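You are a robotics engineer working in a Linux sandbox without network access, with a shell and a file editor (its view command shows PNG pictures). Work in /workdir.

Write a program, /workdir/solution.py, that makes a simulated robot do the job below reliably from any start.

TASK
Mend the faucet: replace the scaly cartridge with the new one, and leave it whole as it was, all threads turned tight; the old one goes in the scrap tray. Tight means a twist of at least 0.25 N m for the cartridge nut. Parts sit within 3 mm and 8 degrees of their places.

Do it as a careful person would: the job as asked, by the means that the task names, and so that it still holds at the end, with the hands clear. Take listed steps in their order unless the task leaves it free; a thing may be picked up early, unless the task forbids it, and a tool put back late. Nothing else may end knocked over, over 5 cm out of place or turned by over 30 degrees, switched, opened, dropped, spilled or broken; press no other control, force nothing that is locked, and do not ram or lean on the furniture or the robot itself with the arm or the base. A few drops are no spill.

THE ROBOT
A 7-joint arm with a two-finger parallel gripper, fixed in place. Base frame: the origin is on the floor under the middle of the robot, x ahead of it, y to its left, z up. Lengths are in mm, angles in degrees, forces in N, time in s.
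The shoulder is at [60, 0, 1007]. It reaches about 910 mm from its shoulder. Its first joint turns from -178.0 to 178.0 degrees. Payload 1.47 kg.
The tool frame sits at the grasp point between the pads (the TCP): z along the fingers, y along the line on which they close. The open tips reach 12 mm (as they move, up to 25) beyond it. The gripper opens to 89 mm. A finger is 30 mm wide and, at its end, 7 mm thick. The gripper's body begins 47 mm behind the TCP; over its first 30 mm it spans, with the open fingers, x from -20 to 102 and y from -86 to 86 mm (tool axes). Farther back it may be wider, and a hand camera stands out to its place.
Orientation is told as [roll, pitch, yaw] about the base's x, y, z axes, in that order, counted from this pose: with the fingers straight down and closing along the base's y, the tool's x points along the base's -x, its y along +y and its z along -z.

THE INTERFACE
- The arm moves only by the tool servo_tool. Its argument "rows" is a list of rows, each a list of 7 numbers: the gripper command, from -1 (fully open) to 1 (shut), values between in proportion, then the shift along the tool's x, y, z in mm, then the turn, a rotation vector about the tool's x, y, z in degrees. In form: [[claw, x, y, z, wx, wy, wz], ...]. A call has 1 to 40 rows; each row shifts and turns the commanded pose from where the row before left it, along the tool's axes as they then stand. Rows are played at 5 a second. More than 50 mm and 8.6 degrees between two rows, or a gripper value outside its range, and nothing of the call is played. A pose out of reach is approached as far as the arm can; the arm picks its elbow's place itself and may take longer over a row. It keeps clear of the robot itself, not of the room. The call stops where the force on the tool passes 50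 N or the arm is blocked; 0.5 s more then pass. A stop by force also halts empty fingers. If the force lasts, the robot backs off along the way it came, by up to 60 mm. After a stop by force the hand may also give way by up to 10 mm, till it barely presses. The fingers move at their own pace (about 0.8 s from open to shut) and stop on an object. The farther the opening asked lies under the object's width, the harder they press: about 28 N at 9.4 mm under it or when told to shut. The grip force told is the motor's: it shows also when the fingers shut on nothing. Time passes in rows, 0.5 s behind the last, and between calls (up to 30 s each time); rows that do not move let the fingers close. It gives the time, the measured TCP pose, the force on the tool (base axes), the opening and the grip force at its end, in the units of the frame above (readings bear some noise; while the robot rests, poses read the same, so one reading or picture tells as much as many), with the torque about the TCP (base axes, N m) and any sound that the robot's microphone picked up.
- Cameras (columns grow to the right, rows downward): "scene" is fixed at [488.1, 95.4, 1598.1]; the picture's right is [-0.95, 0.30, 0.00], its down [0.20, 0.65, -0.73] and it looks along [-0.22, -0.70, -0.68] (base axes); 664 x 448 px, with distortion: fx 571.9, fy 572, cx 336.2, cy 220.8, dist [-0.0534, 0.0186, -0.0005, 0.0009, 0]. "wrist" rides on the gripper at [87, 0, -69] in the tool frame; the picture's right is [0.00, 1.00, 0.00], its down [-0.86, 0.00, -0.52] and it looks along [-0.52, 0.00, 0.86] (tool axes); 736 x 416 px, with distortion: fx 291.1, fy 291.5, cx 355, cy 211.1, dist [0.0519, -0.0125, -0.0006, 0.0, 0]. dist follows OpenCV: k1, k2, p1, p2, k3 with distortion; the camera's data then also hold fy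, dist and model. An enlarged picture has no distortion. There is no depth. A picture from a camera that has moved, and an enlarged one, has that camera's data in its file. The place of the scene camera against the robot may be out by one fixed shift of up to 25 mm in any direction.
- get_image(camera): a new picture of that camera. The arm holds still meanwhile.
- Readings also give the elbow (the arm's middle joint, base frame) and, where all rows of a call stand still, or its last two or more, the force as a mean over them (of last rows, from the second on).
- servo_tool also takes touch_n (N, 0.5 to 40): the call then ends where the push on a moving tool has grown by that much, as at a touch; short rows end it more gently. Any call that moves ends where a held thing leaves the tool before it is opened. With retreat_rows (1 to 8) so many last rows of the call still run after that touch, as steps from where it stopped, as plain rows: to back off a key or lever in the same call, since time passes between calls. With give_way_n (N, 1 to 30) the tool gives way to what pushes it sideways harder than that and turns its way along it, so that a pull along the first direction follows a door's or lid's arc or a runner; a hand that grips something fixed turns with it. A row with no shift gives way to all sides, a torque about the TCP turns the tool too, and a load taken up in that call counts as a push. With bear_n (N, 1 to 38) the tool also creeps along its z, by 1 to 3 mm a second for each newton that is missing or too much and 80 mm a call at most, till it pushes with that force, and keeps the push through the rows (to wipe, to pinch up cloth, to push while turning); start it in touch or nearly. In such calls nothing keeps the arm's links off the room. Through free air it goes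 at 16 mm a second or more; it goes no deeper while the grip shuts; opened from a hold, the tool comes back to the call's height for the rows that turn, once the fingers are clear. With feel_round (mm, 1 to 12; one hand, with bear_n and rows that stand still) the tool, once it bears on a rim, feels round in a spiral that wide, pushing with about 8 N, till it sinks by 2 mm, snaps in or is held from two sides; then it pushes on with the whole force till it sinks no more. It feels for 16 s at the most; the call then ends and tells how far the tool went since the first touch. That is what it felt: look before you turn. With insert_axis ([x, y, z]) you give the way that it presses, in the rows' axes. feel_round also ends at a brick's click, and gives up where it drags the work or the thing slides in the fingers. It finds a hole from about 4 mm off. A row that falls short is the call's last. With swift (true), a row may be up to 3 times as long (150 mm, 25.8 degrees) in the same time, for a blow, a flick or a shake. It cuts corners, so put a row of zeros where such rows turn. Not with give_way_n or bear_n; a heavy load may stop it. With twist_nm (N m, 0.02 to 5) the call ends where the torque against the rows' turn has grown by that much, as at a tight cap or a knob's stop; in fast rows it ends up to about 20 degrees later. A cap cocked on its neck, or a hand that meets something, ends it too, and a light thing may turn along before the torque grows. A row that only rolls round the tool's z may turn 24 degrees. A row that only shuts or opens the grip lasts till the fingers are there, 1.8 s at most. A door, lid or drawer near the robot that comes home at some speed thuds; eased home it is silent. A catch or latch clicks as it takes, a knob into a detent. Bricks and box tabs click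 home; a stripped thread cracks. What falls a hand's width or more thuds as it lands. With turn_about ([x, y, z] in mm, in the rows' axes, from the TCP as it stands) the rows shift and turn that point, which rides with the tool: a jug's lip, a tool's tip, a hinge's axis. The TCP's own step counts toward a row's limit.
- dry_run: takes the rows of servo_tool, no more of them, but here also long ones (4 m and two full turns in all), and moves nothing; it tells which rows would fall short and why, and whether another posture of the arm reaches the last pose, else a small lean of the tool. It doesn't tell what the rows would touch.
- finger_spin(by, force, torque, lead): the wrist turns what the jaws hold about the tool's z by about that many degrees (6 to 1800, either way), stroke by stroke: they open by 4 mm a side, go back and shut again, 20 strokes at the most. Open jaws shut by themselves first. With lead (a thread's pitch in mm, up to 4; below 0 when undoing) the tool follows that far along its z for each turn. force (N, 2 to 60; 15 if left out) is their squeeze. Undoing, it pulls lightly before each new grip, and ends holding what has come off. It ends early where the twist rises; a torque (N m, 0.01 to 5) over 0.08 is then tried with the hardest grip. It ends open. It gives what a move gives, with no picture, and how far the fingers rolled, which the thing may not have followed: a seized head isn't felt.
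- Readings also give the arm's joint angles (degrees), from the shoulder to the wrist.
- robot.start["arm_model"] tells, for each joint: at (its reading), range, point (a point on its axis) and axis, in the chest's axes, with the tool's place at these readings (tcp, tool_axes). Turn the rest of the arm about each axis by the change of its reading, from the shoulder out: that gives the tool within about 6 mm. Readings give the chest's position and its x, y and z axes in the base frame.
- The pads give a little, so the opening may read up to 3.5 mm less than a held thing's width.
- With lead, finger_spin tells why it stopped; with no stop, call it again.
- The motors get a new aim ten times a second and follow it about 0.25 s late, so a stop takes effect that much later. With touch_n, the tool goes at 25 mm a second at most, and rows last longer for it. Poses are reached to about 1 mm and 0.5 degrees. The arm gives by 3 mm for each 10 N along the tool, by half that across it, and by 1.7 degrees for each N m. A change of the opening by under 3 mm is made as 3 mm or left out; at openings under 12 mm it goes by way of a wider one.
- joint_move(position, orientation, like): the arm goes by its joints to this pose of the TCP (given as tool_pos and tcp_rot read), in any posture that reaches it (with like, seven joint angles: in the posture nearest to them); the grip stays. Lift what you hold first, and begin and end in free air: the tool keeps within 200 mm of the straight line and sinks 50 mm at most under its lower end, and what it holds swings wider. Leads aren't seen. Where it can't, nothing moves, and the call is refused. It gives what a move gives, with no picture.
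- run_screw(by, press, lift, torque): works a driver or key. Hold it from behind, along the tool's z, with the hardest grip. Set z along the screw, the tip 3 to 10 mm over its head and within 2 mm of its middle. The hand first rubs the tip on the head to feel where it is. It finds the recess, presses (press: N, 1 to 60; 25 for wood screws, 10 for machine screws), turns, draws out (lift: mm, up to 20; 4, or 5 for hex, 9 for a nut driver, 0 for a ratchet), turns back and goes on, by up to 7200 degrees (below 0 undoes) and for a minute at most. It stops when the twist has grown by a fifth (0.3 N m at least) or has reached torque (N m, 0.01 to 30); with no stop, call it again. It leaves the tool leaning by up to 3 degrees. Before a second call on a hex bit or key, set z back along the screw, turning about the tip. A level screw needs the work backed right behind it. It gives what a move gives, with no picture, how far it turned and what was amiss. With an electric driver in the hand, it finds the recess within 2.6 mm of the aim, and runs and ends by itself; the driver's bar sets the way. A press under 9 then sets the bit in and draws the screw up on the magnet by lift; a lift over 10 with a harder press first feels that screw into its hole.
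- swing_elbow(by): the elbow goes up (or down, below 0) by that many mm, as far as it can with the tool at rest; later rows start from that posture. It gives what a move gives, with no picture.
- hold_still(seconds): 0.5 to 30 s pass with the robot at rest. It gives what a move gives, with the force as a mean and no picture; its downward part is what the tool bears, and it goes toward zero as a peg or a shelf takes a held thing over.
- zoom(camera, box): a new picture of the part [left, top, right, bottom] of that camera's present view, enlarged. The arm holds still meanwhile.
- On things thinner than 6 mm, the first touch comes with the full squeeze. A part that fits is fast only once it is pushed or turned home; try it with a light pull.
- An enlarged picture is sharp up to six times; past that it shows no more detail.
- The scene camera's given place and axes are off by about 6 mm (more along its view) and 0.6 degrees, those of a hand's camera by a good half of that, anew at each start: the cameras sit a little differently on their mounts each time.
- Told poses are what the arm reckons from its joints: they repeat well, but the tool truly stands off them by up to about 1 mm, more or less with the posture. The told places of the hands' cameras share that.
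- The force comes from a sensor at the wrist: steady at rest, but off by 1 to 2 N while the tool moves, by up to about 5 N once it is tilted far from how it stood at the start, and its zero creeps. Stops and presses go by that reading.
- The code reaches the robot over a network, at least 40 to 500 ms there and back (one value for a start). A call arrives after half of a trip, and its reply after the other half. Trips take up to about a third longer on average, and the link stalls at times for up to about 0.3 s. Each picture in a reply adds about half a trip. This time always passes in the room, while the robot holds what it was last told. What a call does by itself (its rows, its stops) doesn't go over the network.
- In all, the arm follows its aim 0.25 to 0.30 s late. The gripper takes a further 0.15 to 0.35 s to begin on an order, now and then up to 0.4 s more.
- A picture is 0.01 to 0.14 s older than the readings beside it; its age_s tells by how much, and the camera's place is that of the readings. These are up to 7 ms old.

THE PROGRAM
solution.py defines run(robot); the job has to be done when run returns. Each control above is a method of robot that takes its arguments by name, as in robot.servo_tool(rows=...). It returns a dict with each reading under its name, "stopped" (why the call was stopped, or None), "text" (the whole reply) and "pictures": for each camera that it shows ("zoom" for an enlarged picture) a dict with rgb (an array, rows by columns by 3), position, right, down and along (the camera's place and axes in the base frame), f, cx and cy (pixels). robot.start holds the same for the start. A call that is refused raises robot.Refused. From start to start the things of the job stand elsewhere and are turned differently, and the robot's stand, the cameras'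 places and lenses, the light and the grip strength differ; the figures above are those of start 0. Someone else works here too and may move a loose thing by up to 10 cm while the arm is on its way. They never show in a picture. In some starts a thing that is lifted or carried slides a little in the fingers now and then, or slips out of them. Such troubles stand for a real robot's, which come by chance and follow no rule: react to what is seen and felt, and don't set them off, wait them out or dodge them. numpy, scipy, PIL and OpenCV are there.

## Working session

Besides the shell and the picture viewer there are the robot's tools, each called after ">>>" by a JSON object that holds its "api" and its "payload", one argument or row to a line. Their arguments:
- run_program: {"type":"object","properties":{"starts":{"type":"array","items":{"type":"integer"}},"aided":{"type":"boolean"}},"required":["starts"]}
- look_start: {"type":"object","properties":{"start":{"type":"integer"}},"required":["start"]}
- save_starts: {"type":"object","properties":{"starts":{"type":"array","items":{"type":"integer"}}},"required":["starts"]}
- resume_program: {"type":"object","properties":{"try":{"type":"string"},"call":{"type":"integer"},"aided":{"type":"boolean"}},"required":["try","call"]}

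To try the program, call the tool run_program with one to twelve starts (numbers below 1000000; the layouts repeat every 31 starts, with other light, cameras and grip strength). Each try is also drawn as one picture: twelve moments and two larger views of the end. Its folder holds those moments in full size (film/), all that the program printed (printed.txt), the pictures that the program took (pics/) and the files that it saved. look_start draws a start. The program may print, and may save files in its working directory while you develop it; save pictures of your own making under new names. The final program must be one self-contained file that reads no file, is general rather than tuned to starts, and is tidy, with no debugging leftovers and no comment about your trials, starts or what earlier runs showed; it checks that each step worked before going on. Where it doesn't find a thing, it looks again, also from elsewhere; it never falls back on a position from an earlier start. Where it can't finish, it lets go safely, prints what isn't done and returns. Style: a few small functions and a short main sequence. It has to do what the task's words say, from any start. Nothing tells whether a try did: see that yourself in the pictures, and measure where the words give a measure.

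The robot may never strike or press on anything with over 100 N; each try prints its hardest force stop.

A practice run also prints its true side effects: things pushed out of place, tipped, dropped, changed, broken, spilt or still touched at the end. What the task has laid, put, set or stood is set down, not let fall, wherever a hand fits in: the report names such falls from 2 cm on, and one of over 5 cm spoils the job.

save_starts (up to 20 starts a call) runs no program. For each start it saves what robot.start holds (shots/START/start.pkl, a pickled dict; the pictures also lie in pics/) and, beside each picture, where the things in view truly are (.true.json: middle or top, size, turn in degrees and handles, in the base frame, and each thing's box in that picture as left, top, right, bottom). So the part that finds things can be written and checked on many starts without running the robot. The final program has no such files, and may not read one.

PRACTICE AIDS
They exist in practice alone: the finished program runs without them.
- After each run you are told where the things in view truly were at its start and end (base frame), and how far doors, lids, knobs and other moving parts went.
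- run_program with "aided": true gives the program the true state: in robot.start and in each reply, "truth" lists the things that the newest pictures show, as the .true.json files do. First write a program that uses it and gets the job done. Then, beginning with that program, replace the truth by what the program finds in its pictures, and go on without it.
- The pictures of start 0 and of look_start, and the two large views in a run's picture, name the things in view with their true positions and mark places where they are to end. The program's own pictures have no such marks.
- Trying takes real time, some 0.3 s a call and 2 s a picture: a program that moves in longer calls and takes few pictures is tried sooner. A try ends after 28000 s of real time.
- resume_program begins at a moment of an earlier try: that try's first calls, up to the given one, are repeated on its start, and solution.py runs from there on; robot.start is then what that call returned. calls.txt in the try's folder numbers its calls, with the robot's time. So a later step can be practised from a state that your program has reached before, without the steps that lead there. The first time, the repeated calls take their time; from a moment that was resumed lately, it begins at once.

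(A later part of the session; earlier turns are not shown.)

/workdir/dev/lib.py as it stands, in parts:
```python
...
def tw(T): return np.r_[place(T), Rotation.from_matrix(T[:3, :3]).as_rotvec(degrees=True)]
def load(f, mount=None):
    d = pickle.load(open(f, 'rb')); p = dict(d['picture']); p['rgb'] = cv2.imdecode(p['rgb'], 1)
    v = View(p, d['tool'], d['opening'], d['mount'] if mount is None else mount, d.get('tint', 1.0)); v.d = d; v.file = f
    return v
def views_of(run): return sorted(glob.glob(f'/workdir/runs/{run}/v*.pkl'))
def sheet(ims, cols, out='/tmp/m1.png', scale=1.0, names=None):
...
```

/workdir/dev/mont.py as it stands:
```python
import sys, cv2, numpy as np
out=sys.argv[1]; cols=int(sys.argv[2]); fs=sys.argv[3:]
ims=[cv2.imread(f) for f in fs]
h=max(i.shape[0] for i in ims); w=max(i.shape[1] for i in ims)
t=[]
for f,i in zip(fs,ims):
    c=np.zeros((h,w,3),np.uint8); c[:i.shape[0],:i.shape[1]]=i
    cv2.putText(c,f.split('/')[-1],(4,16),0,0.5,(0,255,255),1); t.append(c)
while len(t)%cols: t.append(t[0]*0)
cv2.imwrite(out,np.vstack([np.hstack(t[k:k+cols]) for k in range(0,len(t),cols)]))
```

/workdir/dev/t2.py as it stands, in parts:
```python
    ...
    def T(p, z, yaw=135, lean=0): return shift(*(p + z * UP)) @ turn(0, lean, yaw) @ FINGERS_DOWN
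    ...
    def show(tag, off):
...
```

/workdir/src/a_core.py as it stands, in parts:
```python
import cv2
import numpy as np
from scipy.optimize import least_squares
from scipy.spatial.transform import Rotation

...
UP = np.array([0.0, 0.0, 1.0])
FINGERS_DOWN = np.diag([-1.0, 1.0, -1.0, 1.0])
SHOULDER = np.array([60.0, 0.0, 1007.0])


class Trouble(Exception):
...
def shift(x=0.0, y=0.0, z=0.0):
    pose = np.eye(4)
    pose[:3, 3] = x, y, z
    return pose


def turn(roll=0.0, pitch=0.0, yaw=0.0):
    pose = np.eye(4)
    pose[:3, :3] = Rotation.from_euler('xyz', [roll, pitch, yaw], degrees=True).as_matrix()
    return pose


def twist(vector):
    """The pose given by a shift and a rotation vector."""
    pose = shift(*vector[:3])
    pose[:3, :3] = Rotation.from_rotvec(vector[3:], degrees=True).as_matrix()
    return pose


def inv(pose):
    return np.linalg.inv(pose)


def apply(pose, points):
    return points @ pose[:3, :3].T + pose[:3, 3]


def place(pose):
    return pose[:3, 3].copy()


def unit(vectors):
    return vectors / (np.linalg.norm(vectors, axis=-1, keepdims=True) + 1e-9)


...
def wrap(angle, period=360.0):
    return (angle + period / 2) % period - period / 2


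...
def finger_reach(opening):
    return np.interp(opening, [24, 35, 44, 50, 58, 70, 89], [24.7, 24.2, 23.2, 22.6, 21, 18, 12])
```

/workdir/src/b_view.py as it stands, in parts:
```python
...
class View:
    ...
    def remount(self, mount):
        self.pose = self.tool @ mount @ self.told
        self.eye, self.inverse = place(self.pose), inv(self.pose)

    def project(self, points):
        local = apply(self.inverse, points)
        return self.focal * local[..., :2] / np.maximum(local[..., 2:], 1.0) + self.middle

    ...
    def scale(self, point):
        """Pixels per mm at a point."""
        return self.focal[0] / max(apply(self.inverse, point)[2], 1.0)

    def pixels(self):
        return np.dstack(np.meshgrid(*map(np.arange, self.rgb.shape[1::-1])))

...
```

View /tmp/m2.png

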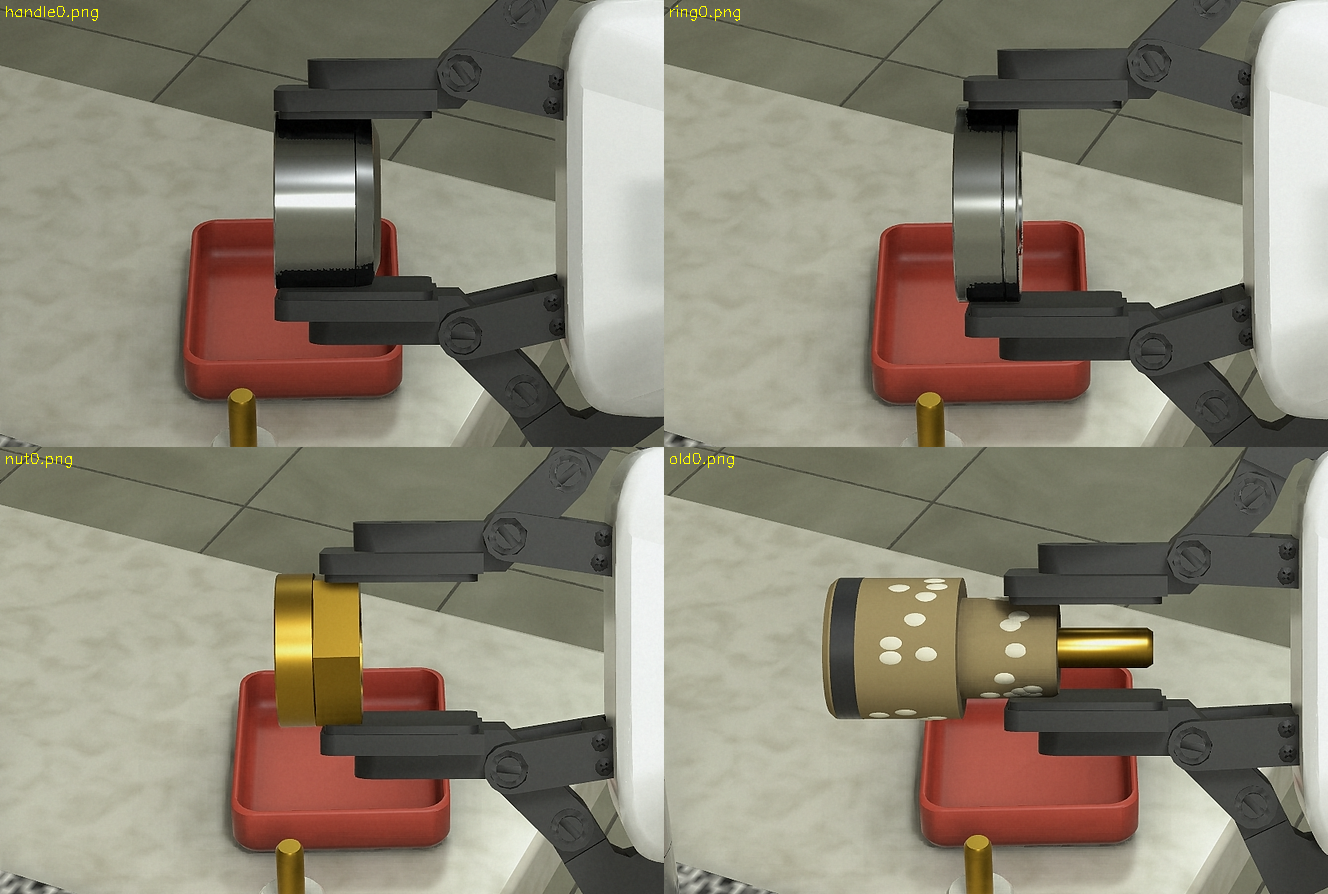

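View /tmp/m1.png

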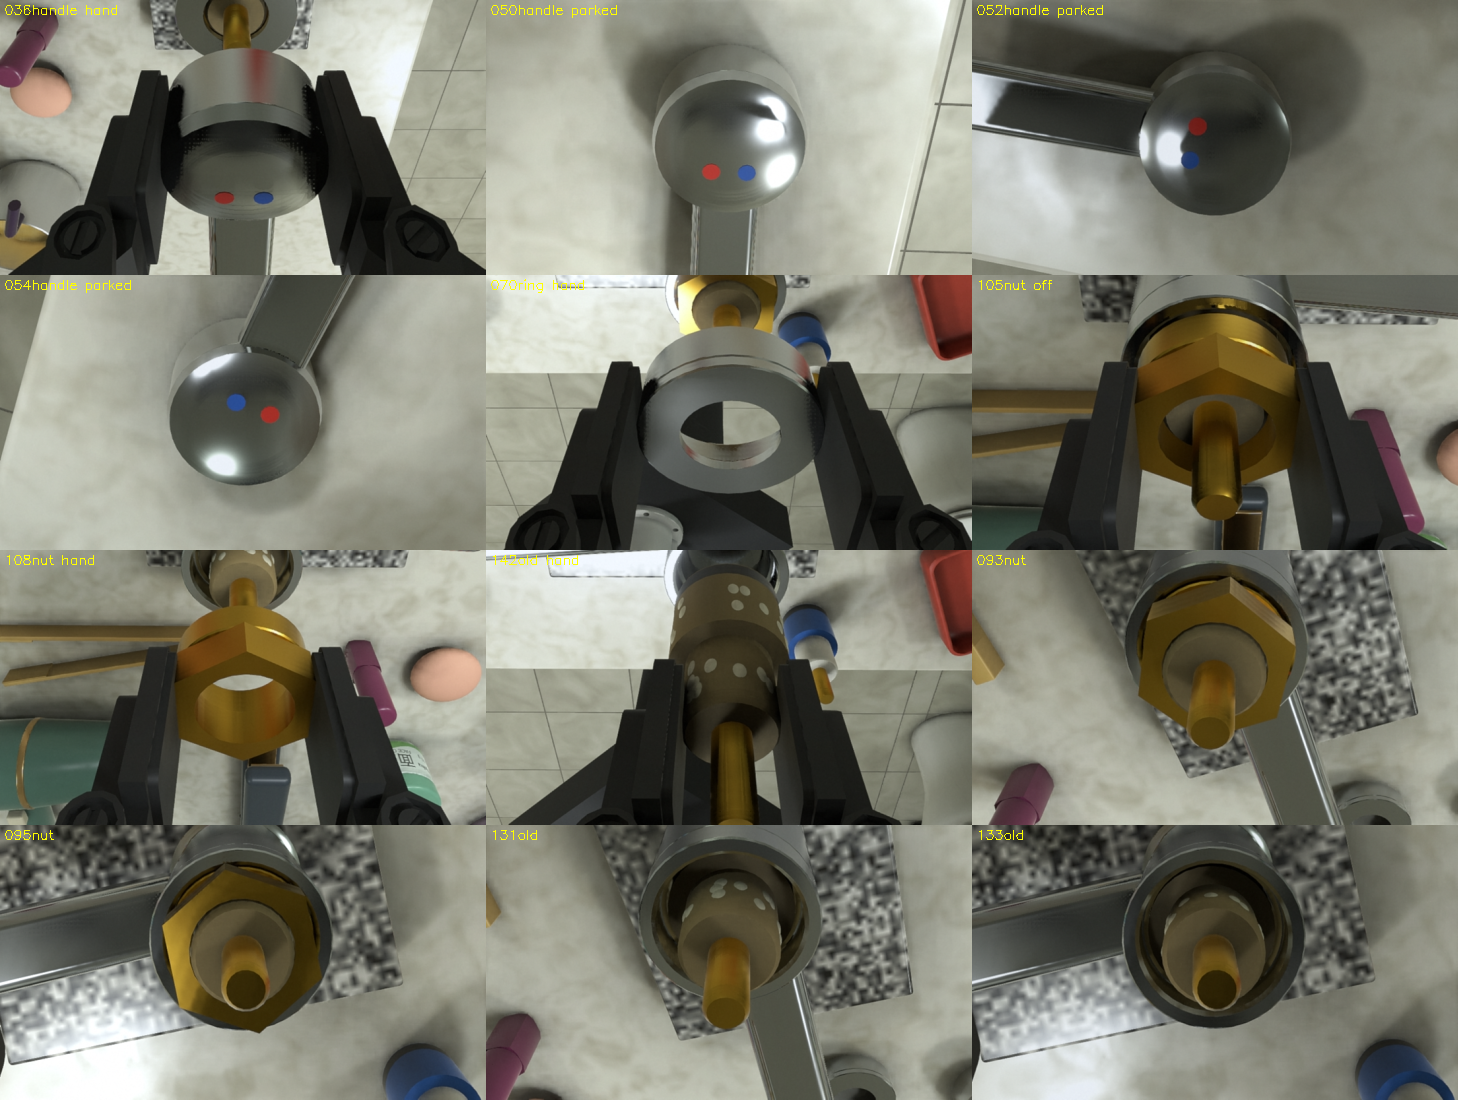

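```bash
cd /workdir; python - <<'EOF'
s=open('src/b_view.py').read()
s=s.rstrip('\n')+'''

    @cached_property
    def gaps(self):
        """For each of the edge directions, every pixel's squared distance to the nearest such edge."""
        smooth = cv2.GaussianBlur(self.rgb.astype(np.float32), (0, 0), 0.9)
        slopes = np.stack([cv2.Sobel(smooth, -1, 1, 0), cv2.Sobel(smooth, -1, 0, 1)])
        strength = np.hypot(*slopes)
        across, down = np.take_along_axis(slopes, strength.argmax(axis=2)[None, ..., None], 3)[..., 0]
        noise = np.clip(np.percentile(strength.max(axis=2), 25), 3, 9)
        edges = cv2.Canny((4 * across).astype(np.int16), (4 * down).astype(np.int16),
                          4 * 2.2 * noise, 4 * 4 * noise, L2gradient=True) > 0
        angles, maps = np.degrees(np.arctan2(across, -down)), []
        for direction in np.arange(DIRECTIONS) * 180 / DIRECTIONS:
            along = edges & (np.abs(wrap(angles - direction, 180)) < 17)
            _, labels, stats, _ = cv2.connectedComponentsWithStats(along.astype(np.uint8))
            along &= stats[labels, cv2.CC_STAT_AREA] >= 4
            maps.append(np.minimum(cv2.distanceTransform((~along).astype(np.uint8), cv2.DIST_L2, 0), 200) ** 2)
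        return np.array(maps)

    @cached_property
    def unhidden(self):
        """Which pixels the fingers leave free."""
        free = np.ones(self.rgb.shape[:2], np.uint8)
        for box in finger_boxes(self.opening) if self.opening is not None else ():
            corners = self.project(apply(self.tool, np.array(list(product(*box)))))
            cv2.fillConvexPoly(free, cv2.convexHull(corners.astype(np.int32)), 0)
        return cv2.erode(free, np.ones((5, 5), np.uint8), borderValue=0) > 0

    def sample(self, image, pixels, *layer):
        """The image at the nearest pixels."""
        column, row = np.moveaxis(np.clip(pixels + 0.5, 0, np.array(image.shape[:-3:-1]) - 1).astype(int), -1, 0)
        return image[(*layer, row, column)]

    def directions(self, points, tangents):
        step = self.project(points + tangents) - self.project(points)
        return np.round(np.arctan2(step[..., 1], step[..., 0]) / np.pi * DIRECTIONS).astype(int) % DIRECTIONS


'''
open('src/b_view.py','w').write(s)
s=open('src/a_core.py').read()
s=s.replace("import cv2\n","from functools import cached_property\nfrom itertools import product\n\nimport cv2\n").replace("from scipy.optimize","from scipy.ndimage import map_coordinates\nfrom scipy.optimize").replace("from scipy.spatial.transform","from scipy.spatial import ConvexHull\nfrom scipy.spatial.transform")
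s=s.replace("SHOULDER = np.array([60.0, 0.0, 1007.0])\n","SHOULDER = np.array([60.0, 0.0, 1007.0])\nDIRECTIONS = 12\n")
s+='''def finger_boxes(opening):
    """The fingers and their links as boxes (x, y and z ranges) in the tool frame."""
    tip, half = finger_reach(opening), opening / 2
    boxes = [((-15.5, 15.5), (half, half + 7.5), (tip - 42, tip)),
             ((-10, 10), (half, half + 14), (tip - 42, tip - 9)),
             ((-16, 16), (half, half + 18), (tip - 56, tip - 40)),
             ((-14, 14), (half, half + 34), (-90, tip - 56)),
             ((-7, 7), (half, half + 51), (-90, tip - 68))]
    return [(x, (side * y[0], side * y[1]), z) for x, y, z in boxes for side in (-1, 1)]


'''
open('src/a_core.py','w').write(s)
EOF
cat > src/e_model.py <<'EOF'
# ---------------------------------------------------------------- shapes and their fitting to pictures

def line_points(start, end, gap=2.0):
    """Points along a straight edge, each with the edge's direction."""
    count = max(1, round(np.linalg.norm(end - start) / gap))
    shares = (np.arange(count)[:, None] + 0.5) / count
    return np.c_[start + shares * (end - start), np.tile(unit(end - start), (count, 1))]


def circle_points(radius, z, x=0.0, y=0.0, gap=2.0):
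    angles = np.linspace(0, 2 * np.pi, max(8, round(2 * np.pi * radius / gap)), endpoint=False)
    cos, sin = np.cos(angles), np.sin(angles)
    return np.c_[x + radius * cos, y + radius * sin, z + 0 * cos, -sin, cos, 0 * cos]


class Shape:
    """A turned body about z, by its outer and inner profiles of (radius, z), with prisms (two rims each) added."""

    def __init__(self, outer, inner=(), prisms=(), marks=()):
        self.outer, self.inner = np.array(outer, float), np.array(inner, float).reshape(-1, 2)
        edges = [circle_points(*corner) for corner in (*outer, *inner) if corner[0] > 0] + list(marks)
        prisms = [np.array(prism, float) for prism in prisms]
        for prism in prisms:
            edges += [line_points(*ends) for ends in zip(*prism)]
            edges += [line_points(*ends) for rim in prism for ends in zip(rim, np.roll(rim, 1, axis=0))]
        self.faces = [np.unique(ConvexHull(prism.reshape(-1, 3)).equations.round(4), axis=0) for prism in prisms]
        self.edges = np.concatenate(edges)
        self.height = self.edges[:, 2].max()
        self.middle = self.height / 2 * UP

    def contains(self, points, margin=0.25):
        radius, z = np.hypot(points[..., 0], points[..., 1]), points[..., 2]
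        solid = radius < np.interp(z, *self.outer.T[::-1], left=0, right=0) - margin
        for faces in self.faces:
            solid |= (points @ faces[:, :3].T + faces[:, 3]).max(axis=-1) < -margin
        if len(self.inner):
            solid &= radius > np.interp(z, *self.inner.T[::-1], left=-1, right=-1) + margin
        return solid

    def outline(self, eye):
        """The edges and the flanks that show as seen from the eye, be they hidden or not."""
        lines, across = [self.edges], max(np.hypot(eye[0], eye[1]), 1e-3)
        for (r0, z0), (r1, z1) in zip(self.outer, self.outer[1:]):
            if z1 - z0 > 3 and abs(r1 - r0) < 1 and across > r0 > 0:
                for angle in np.arctan2(eye[1], eye[0]) + np.array([-1, 1]) * np.arccos(r0 / across):
                    side = np.array([np.cos(angle), np.sin(angle), 0])
                    lines.append(line_points(r0 * side + z0 * UP, r1 * side + z1 * UP, 1.2))
        return np.concatenate(lines)


def visible_edges(bodies, view, others=()):
    """Points and directions, in the base frame, of the edges of (shape, pose) bodies that a view should show."""
    points, tangents = [], []
    for shape, pose in bodies:
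        outline = shape.outline(apply(inv(pose), view.eye))
        points.append(apply(pose, outline[:, :3]))
        tangents.append(outline[:, 3:] @ pose[:3, :3].T)
    points, tangents = np.concatenate(points), np.concatenate(tangents)
    rays = unit(view.eye - points)
    sight = points[:, None] + rays[:, None] * np.geomspace(0.8, 110, 22)[:, None]
    seen = np.abs((rays * tangents).sum(axis=1)) < 0.97
    for shape, pose in (*bodies, *others):
        seen &= ~shape.contains(apply(inv(pose), sight)).any(axis=1)
    return points[seen], tangents[seen]


def edge_offsets(view, points, tangents):
    """For model edge points: the way across each edge, the offset to the picture's edge and the gap, in mm."""
    across, pixel = unit(np.cross(points - view.eye, tangents)), 1 / view.scale(points.mean(axis=0))
    layers, gaps = view.directions(points, tangents), []
    for side in (-1, 0, 1):
        column, row = view.project(points + side * pixel * across).T
        gaps.append(map_coordinates(view.gaps, [layers, row, column], order=1, mode='nearest'))
    return across, (gaps[0] - gaps[2]) / 4 * pixel, np.sqrt(gaps[1]) * pixel, pixel


def refine(bodies, views, spread, coarse=3.0, others=()):
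    """Moves bodies as one till their edges lie on those in the views. Gives the motion and the share that fits.

    spread tells how far they may be off: in x, y and z, and turned about these axes.
    """
    middle = apply(bodies[0][1], bodies[0][0].middle)
    motion, total = np.eye(4), np.zeros(6)
    stiffness = np.diag(np.asarray(spread, float) ** -2)
    for stage, blur in enumerate(np.repeat(np.geomspace(coarse, 0.3, 5), 4)):
        if stage % 8 == 0:
            moved = [(shape, motion @ pose) for shape, pose in bodies]
            edges, since = [visible_edges(moved, view, others) for view in views], inv(motion)
        matrix, vector, hits, count = stiffness.copy(), -stiffness @ total, 0.0, 0.0
        for view, (points, tangents) in zip(views, edges):
            points, tangents = apply(motion @ since, points), tangents @ (motion @ since)[:3, :3].T
            seen = view.sample(view.unhidden, view.project(points))
            count += max(seen.sum(), 0.5 * len(points))
            if seen.any():
                across, offset, gap, pixel = edge_offsets(view, points[seen], tangents[seen])
                width = max(blur, pixel)
                weights = np.exp(-0.5 * (gap / width) ** 2)
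                slope = np.c_[across, np.radians(np.cross(points[seen] - middle - total[:3], across))]
                matrix += slope.T * weights @ slope / (4 * width ** 2)
                vector += slope.T * weights @ offset / (4 * width ** 2)
                hits += weights.sum()
        total += np.linalg.solve(matrix, vector)
        motion = shift(*middle) @ twist(total) @ shift(*-middle)
    return motion, hits / max(count, 1)


EOF
cat >> dev/lib.py <<'EOF'
def draw(v, bodies, others=(), edges=False):
    im = v.rgb.copy()
    if edges: im[v.gaps.min(0) == 0] = (255, 0, 255)
    if bodies:
        p, t = visible_edges(bodies, v, others); uv = v.project(p); ok = v.sample(v.unhidden, uv)
        _, off, gap, px = edge_offsets(v, p, t)
        for q, o, g in zip(uv, ok, gap):
            cv2.circle(im, tuple(np.round(np.clip(q, -999, 1999)).astype(int).tolist()), 1, (0, 0, 255) if not o else (0, 255, 0) if g < 1.5 * max(px, 0.3) else (255, 0, 0), -1)
    return im
EOF
cat > /tmp/g.py <<'EOF'
exec(open('/workdir/dev/lib.py').read())
# circle response maps
def cmap(vs, pose, rr, zz):
    out=np.zeros((len(zz),len(rr)))
    for v in vs:
        e=apply(inv(pose),v.eye); a0=np.arctan2(e[1],e[0]); a=np.linspace(0,2*np.pi,90,endpoint=False)+a0
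        R,Z,A=np.meshgrid(rr,zz,a)
        P=apply(pose,np.stack([R*np.cos(A),R*np.sin(A),Z],-1)); T=np.stack([-np.sin(A),np.cos(A),0*A],-1)@pose[:3,:3].T
        g=v.sample(v.gaps,v.project(P),v.directions(P,T))
        out+=np.exp(-g/2/1.0**2).mean(-1)
    return out/len(vs)
def peaks(m,rr,zz,n=12):
    from scipy.ndimage import maximum_filter
    k=np.argwhere((m==maximum_filter(m,(9,7))))
    k=sorted(k.tolist(),key=lambda i:-m[i[0],i[1]])[:n]
    return ' '.join(f'({rr[j]:.1f},{zz[i]:.1f}:{m[i,j]:.2f})' for i,j in k)
for run in ('021_start2','021_start13'):
  vs=[load(f) for f in views_of(run)]; M=vs[-1].d['mount']
  for v in vs: v.remount(M)
  F=np.array({'2':[470.5,-498.3],'3':[364.4,-463.1]}[run[-1]])
  groups={'asm':([v for v in vs[4:20] if v.d['point'] is not None],Shape([(20.5,995-970)]),970,(940,1000)),
   'ring':([v for v in vs if v.d['tag']=='ring'],Shape([(13.5,16)]),952,(925,995)),
   'nut':([v for v in vs if v.d['tag']=='nut'],Shape([(12.5,16)]),951,(935,995)),
   'old':([v for v in vs if v.d['tag']=='old'],Shape([(12.5,16)]),951,(935,995)),
   'bore':([v for v in vs if v.d['tag']=='bore'],Shape([(20,0)]),952,(900,960))}
  for name,(g,sh,z,zr) in groups.items():
    P=shift(*F,z); m,s=refine([(sh,P)],g,[3,3,3,.01,.01,.01],1.5); P=m@P
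    rr=np.arange(3,27,0.1); zz=np.arange(*zr,0.2)
    mp=cmap(g,shift(*place(P)[:2],0),rr,zz)
    print(run,name,place(P),round(s,2),peaks(mp,rr,zz))
    for v in g: v.__dict__.pop('gaps',None)
EOF
time python /tmp/g.py
```

```text
021_start2 asm [ 469.69 -498.13  968.93] 0.57 (20.8,993.4:0.47) (22.0,989.8:0.34) (24.1,967.0:0.30) (24.6,963.0:0.23) (24.5,964.2:0.23) (22.0,969.4:0.21) (20.2,984.8:0.17) (22.1,972.4:0.17) (23.3,972.4:0.16) (21.9,967.2:0.16) (21.7,966.0:0.16) (24.3,974.6:0.15)
021_start2 ring [ 469.59 -498.    950.71] 0.46 (24.2,966.6:0.60) (13.1,966.8:0.58) (11.3,965.6:0.56) (4.2,989.2:0.49) (12.5,965.4:0.47) (4.9,987.8:0.35) (4.8,965.4:0.34) (16.9,975.2:0.17) (23.9,939.4:0.16) (24.2,942.0:0.16) (24.3,951.0:0.16) (22.1,958.2:0.16)
021_start2 nut [ 469.81 -498.24  948.03] 0.61 (13.0,963.2:0.54) (4.0,989.4:0.48) (23.8,951.2:0.46) (11.3,966.2:0.34) (20.5,951.2:0.33) (4.9,988.2:0.32) (4.8,965.4:0.30) (19.0,951.2:0.25) (21.7,957.2:0.25) (21.3,957.6:0.24) (19.3,953.4:0.24) (20.7,955.0:0.23)
021_start2 old [ 469.49 -497.74  952.56] 0.31 (23.8,951.0:0.54) (20.4,951.4:0.45) (4.1,989.0:0.37) (19.7,949.8:0.36) (19.3,950.4:0.36) (18.0,945.4:0.35) (19.4,940.8:0.34) (11.6,966.0:0.32) (18.7,939.4:0.30) (21.3,954.4:0.28) (21.7,946.0:0.25) (12.6,963.4:0.25)
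021_start2 bore [ 470.08 -497.95  951.34] 0.67 (20.0,949.8:0.44) (20.0,951.4:0.43) (23.5,951.0:0.40) (19.2,950.0:0.35) (18.4,941.8:0.34) (18.9,941.2:0.34) (18.5,938.8:0.34) (17.4,939.8:0.32) (22.1,936.6:0.32) (19.5,942.6:0.29) (22.3,946.8:0.29) (21.3,934.8:0.29)
021_start13 asm [ 363.2  -462.67  969.82] 0.62 (20.8,994.4:0.51) (21.8,990.8:0.40) (24.1,969.2:0.27) (24.1,965.4:0.23) (19.7,986.0:0.18) (22.2,972.2:0.18) (21.6,967.2:0.16) (24.5,977.2:0.16) (21.5,969.2:0.15) (21.6,958.8:0.15) (20.0,965.8:0.14) (21.7,960.4:0.14)
021_start13 ring [ 362.41 -462.4   952.09] 0.38 (11.8,967.0:0.52) (12.2,968.6:0.44) (12.3,966.2:0.40) (24.0,967.0:0.39) (23.6,967.6:0.38) (4.1,989.4:0.36) (24.7,966.4:0.35) (5.3,966.8:0.23) (5.6,987.8:0.18) (4.5,965.8:0.16) (3.6,965.4:0.16) (3.6,954.0:0.16)
021_start13 nut [ 362.9  -462.78  948.93] 0.71 (12.7,964.8:0.63) (3.9,990.4:0.57) (23.3,953.0:0.53) (11.1,967.2:0.43) (20.2,952.8:0.40) (4.8,967.0:0.39) (5.0,989.0:0.38) (18.8,952.0:0.28) (21.0,959.0:0.25) (18.9,953.8:0.24) (17.7,963.8:0.24) (19.0,950.2:0.23)
021_start13 old [ 364.18 -463.6   951.35] 0.36 (19.1,952.8:0.34) (18.7,950.0:0.33) (18.3,945.4:0.28) (20.2,955.4:0.28) (18.3,957.2:0.28) (19.4,948.4:0.27) (18.8,946.2:0.27) (17.1,946.2:0.27) (16.7,948.0:0.26) (19.7,956.2:0.26) (17.6,948.6:0.25) (18.0,951.4:0.25)
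021_start13 bore [ 362.82 -462.99  952.69] 0.77 (20.2,952.4:0.68) (23.2,952.4:0.64) (19.4,951.2:0.63) (17.7,940.8:0.55) (18.9,942.2:0.45) (21.2,936.4:0.34) (21.7,948.6:0.33) (22.1,938.2:0.32) (24.0,943.2:0.31) (21.2,954.8:0.30) (16.3,945.4:0.30) (24.8,945.0:0.29)
real	1m28.506s
user	1m11.521s
sys	0m18.757s
```

```bash
cd /workdir; cat > /tmp/g.py <<'EOF'
exec(open('/workdir/dev/lib.py').read())
from scipy.ndimage import maximum_filter
fs=views_of('021_start2'); M=load(fs[-1]).d['mount']
vs=[load(f,M) for f in fs[:60]]
for v in vs:
    if v.d['tag'] in('nut parked',): print([ (t['name'],t['size'],t['foot_top_z']) for t in v.d['truth'].values() if 'size' in t and 'foot_top_z' in t]); break
P=shift(469.7,-498.1,-1)@turn(yaw=45)
def lines(g,x0,x1,ys,zs,slopes,n=8):
    Y,Z,S,X=np.meshgrid(ys,zs,slopes,np.linspace(x0,x1,14),indexing='ij')
    Q=apply(P,np.stack([X,Y,Z+S*(X-x0)],-1)); T=np.stack([1+0*X,0*X,S],-1)@P[:3,:3].T
    out=0
    for v in g:
        uv=v.project(Q); out=out+(np.exp(-v.sample(v.gaps,uv,v.directions(Q,T))/2/0.8**2)*v.sample(v.unhidden,uv)).mean(-1)/len(g)
    k=sorted(np.argwhere(out==maximum_filter(out,(5,9,21))).tolist(),key=lambda i:-out[tuple(i)])[:n]
    print(' '.join(f'(y{ys[i]:.1f} z{zs[j]:.1f} s{slopes[l]:.2f}:{out[i,j,l]:.2f})' for i,j,l in k))
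def cross(g,xs,zs,n=6):
    X,Z,Y=np.meshgrid(xs,zs,np.linspace(-7,7,8),indexing='ij')
    Q=apply(P,np.stack([X,Y,Z],-1)); T=np.stack([0*X,1+0*X,0*X],-1)@P[:3,:3].T
    out=0
    for v in g:
        uv=v.project(Q); out=out+(np.exp(-v.sample(v.gaps,uv,v.directions(Q,T))/2/0.8**2)*v.sample(v.unhidden,uv)).mean(-1)/len(g)
    k=sorted(np.argwhere(out==maximum_filter(out,(7,9))).tolist(),key=lambda i:-out[tuple(i)])[:n]
    print(' '.join(f'(x{xs[i]:.1f} z{zs[j]:.1f}:{out[i,j]:.2f})' for i,j in k))
g=[v for v in vs if v.d['tag']=='']
lines(g,26,60,np.arange(-13,13,.33),np.arange(972,1003,.5),np.arange(-.05,.3,.02))
cross(g,np.arange(78,95,.5),np.arange(975,1005,.5))
lines(g,30,100,np.arange(-16,16,.5),np.arange(865,915,1.),np.arange(-.1,.3,.02))
cross(g,np.arange(100,135,.5),np.arange(870,925,1))
w=[v for v in g if v.d['point'] is None][2:]
lines(w,-30,70,np.arange(-66,66,1.),np.arange(815,855,1.),np.arange(1))
cross(w,np.arange(-70,110,1),np.arange(815,855,1))
EOF
time python /tmp/g.py; python dev/mont.py /tmp/m2.png 2 runs/004_start0/z_scene_f.png runs/005_start0/s0.png
```

```text
[('new cartridge', [35.0, 35.0, 80.0], [820.0, 900.0]), ('faucet handle', [109.0, 44.0, 29.0], [820.0, 849.0]), ('cartridge nut', [38.0, 41.0, 20.0], [820.0, 840.0]), ('cover ring', [49.0, 49.0, 16.0], [820.0, 836.0]), ('spare faucet body', [178.0, 120.0, 132.0], [820.0, 952.0]), ('lipstick cap', [21.0, 20.0, 42.0], [850.0, 892.0]), ('lipstick', [21.0, 21.0, 66.0], [820.0, 886.0]), ('wax pot', [152.0, 94.0, 89.0], [820.0, 909.0]), ('face cream lid', [65.0, 62.0, 14.0], [859.0, 872.0]), ('face cream jar', [64.0, 64.0, 48.0], [820.0, 868.0]), ('towel tongs', [230.0, 11.0, 16.0], [820.0, 836.0]), ('gel nail tip', [12.0, 22.0, 5.0], [846.0, 851.0]), ('nail tip stand', [100.0, 36.0, 26.0], [820.0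, 846.0])]
(y-7.4 z992.5 s0.07:0.62) (y10.1 z989.0 s0.09:0.61) (y8.8 z992.0 s0.07:0.60) (y-10.0 z986.0 s0.07:0.55) (y-9.7 z990.0 s0.03:0.51) (y-12.0 z1002.5 s0.01:0.41) (y12.1 z981.5 s0.09:0.35) (y4.8 z997.0 s0.09:0.33)
(x86.0 z993.5:0.36) (x83.5 z996.0:0.35) (x85.5 z982.0:0.14) (x78.0 z1003.5:0.11) (x82.5 z980.0:0.09) (x82.0 z975.0:0.08)
(y-9.0 z909.0 s0.16:0.48) (y10.5 z908.0 s0.16:0.41) (y9.0 z904.0 s0.12:0.40) (y-12.5 z899.0 s0.18:0.38) (y12.5 z902.0 s0.16:0.36) (y11.0 z899.0 s0.16:0.36) (y-2.5 z866.0 s0.06:0.33) (y-12.0 z912.0 s-0.06:0.32)
(x112.5 z917.0:0.35) (x115.5 z912.0:0.34) (x131.0 z895.0:0.13) (x127.5 z899.0:0.13) (x134.0 z883.0:0.11) (x116.5 z887.0:0.09)
(y-65.0 z823.0 s0.00:0.35) (y-61.0 z834.0 s0.00:0.31) (y-60.0 z815.0 s0.00:0.29) (y-66.0 z853.0 s0.00:0.26) (y-65.0 z838.0 s0.00:0.24) (y65.0 z841.0 s0.00:0.24) (y17.0 z818.0 s0.00:0.24) (y65.0 z854.0 s0.00:0.24)
(x-66.0 z845.0:0.35) (x-70.0 z830.0:0.35) (x-65.0 z850.0:0.34) (x-64.0 z823.0:0.29) (x-64.0 z817.0:0.28) (x-70.0 z854.0:0.24)
real	0m9.459s
user	0m9.550s
sys	0m0.678s
```

View /tmp/m2.png

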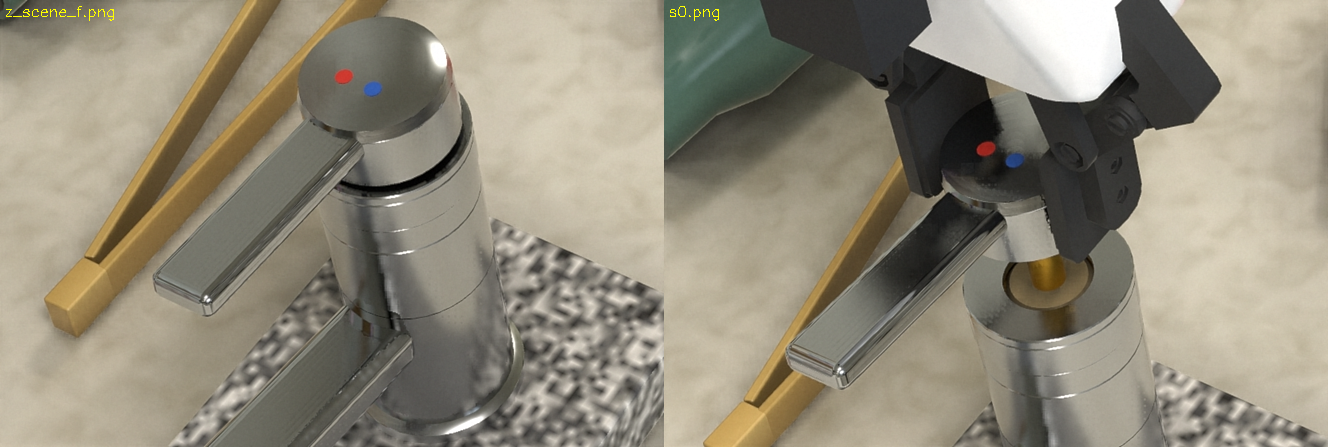

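```bash
cd /workdir; cat > src/f_parts.py <<'EOF'
# ---------------------------------------------------------------- the parts of the faucet

def bar(x0, x1, half, bottom, top, rise):
    return [[(x, -half, bottom + z), (x, half, bottom + z), (x, half, top + z), (x, -half, top + z)]
            for x, z in ((x0, 0), (x1, rise))]


def hexagon(corner, bottom, top):
    return [[(*(corner * turn(yaw=angle)[:2, 0]), z) for angle in range(0, 360, 60)] for z in (bottom, top)]


HANDLE_SHAPE = Shape([(22, 0), (22, 21), (20.8, 24.6), (0, 27)], [(5.5, 0), (5.5, 19)],
                     [bar(19, 86.3, 9.6, 16, 22, 7)], [circle_points(2.5, 26.3, 7, y) for y in (-5, 5)])
RING_SHAPE = Shape([(24.5, 0), (24.5, 12), (24.2, 15.8)], [(22, 0), (22, 12), (13.1, 12.1), (13.1, 15.8)])
NUT_SHAPE = Shape([(19, 0), (19, 9)], [(12.9, 0), (12.9, 20)], [hexagon(20.8, 9.5, 20)])
CARTRIDGE_SHAPE = Shape([(17.5, 2), (17.5, 8), (17.5, 32), (12.4, 32.1), (12.4, 56.2), (11.3, 57), (4.9, 57.1), (4.9, 79),
                         (4.1, 80)])
BODY_SHAPE = Shape([(24, 25), (24, 122), (23.5, 132)], [(17.8, 90), (17.8, 121), (19, 122.2), (19.4, 131), (20.3, 132)],
                   [bar(22, 115, 11.5, 76, 87, 14)])


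EOF
cat > /tmp/g.py <<'EOF'
exec(open('/workdir/dev/lib.py').read())
import time
fs=views_of('021_start2'); M=load(fs[-1]).d['mount']
vs=[load(f,M) for f in fs]
F=shift(470,-498,819.2)@turn(yaw=45)
G=lambda t:[v for v in vs if v.d['tag']==t]
ims=[]
def go(name,bodies,g,k,spread=(3,3,3,2,2,10)):
    t=time.time(); m,s=refine(bodies,g,spread); b=[(sh,m@p) for sh,p in bodies]
    print(name,round(s,2),tw(b[0][1]),round(time.time()-t,1)); ims.append(draw(g[k],b))
    for v in g: v.__dict__.pop('gaps',None)
def tp(g,n):
    t=g[0].d['truth'][n]; return shift(*t['centre'][:2],819.2)@turn(yaw=t['yaw']+180)
C=(CARTRIDGE_SHAPE,F@shift(z=90)); B=(BODY_SHAPE,F)
go('asm',[(HANDLE_SHAPE,F@shift(z=149.5)@turn(pitch=2)),(RING_SHAPE,F@shift(z=132)),B],[v for v in G('')[4:] if v.d['point'] is not None][1:5],1)
go('ring',[(RING_SHAPE,F@shift(z=132)),C,B],G('ring'),1)
go('nut',[(NUT_SHAPE,F@shift(z=124)@turn(yaw=30)),C,B],G('nut'),1)
go('old',[C,B],G('old'),1)
go('bore',[B],G('bore'),1)
g=G('handle parked'); go('hp',[(HANDLE_SHAPE,tp(g,'faucet handle')@shift(-32.5))],g,1)
g=G('ring parked'); go('rp',[(RING_SHAPE,tp(g,'cover ring'))],g,0)
g=G('nut parked'); go('np',[(NUT_SHAPE,tp(g,'cartridge nut')@turn(yaw=30))],g,0)
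g=G('new'); go('new',[(CARTRIDGE_SHAPE,tp(g,'new cartridge'))],g,0)
g=G('ring hand'); go('rh',[(RING_SHAPE,g[0].tool@shift(z=25.5)@FINGERS_DOWN)],g,0,(5,1,5,2,10,2))
g=G('nut hand'); go('nh',[(NUT_SHAPE,g[0].tool@shift(z=35)@FINGERS_DOWN)],g,0,(5,1,5,2,10,2))
g=G('old hand'); go('oh',[(CARTRIDGE_SHAPE,g[0].tool@shift(z=69)@FINGERS_DOWN)],g,0,(5,1,5,2,10,2))
sheet(ims[:6],2); sheet(ims[6:],2,'/tmp/m2.png')
EOF
time python /tmp/g.py
```

```text
asm 0.61 [ 469.56 -498.21  968.66   -0.4     1.6    44.25] 0.8
ring 0.66 [ 469.64 -498.17  951.01   -0.01   -0.11   44.6 ] 0.8
nut 0.65 [ 469.5  -498.14  942.55   -0.06    0.12   74.85] 0.9
old 0.68 [ 469.55 -498.09  909.28    0.08   -0.13   44.6 ] 0.8
bore 0.68 [ 469.31 -498.38  819.14   -0.03    0.13   44.66] 0.7
hp 0.74 [ 547.58 -278.65  818.35   -0.25    0.72   45.62] 0.4
rp 0.75 [ 589.61 -349.37  818.69   -0.04   -0.01   50.34] 0.4
np 0.77 [ 625.14 -300.14  819.4    -0.03    0.02   15.4 ] 0.4
new 0.63 [ 354.08 -534.62  818.35    0.19    0.03 -155.67] 0.5
rh 0.76 [ 469.08 -497.6  1001.73    0.29   -0.32  134.8 ] 0.1
nh 0.68 [ 470.37 -498.49 1001.78   -0.35   -0.35  -64.68] 0.1
oh 0.68 [ 469.08 -498.28  969.44   -0.62    0.12  134.9 ] 0.1
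real	0m7.275s
user	0m7.920s
sys	0m0.556s
```

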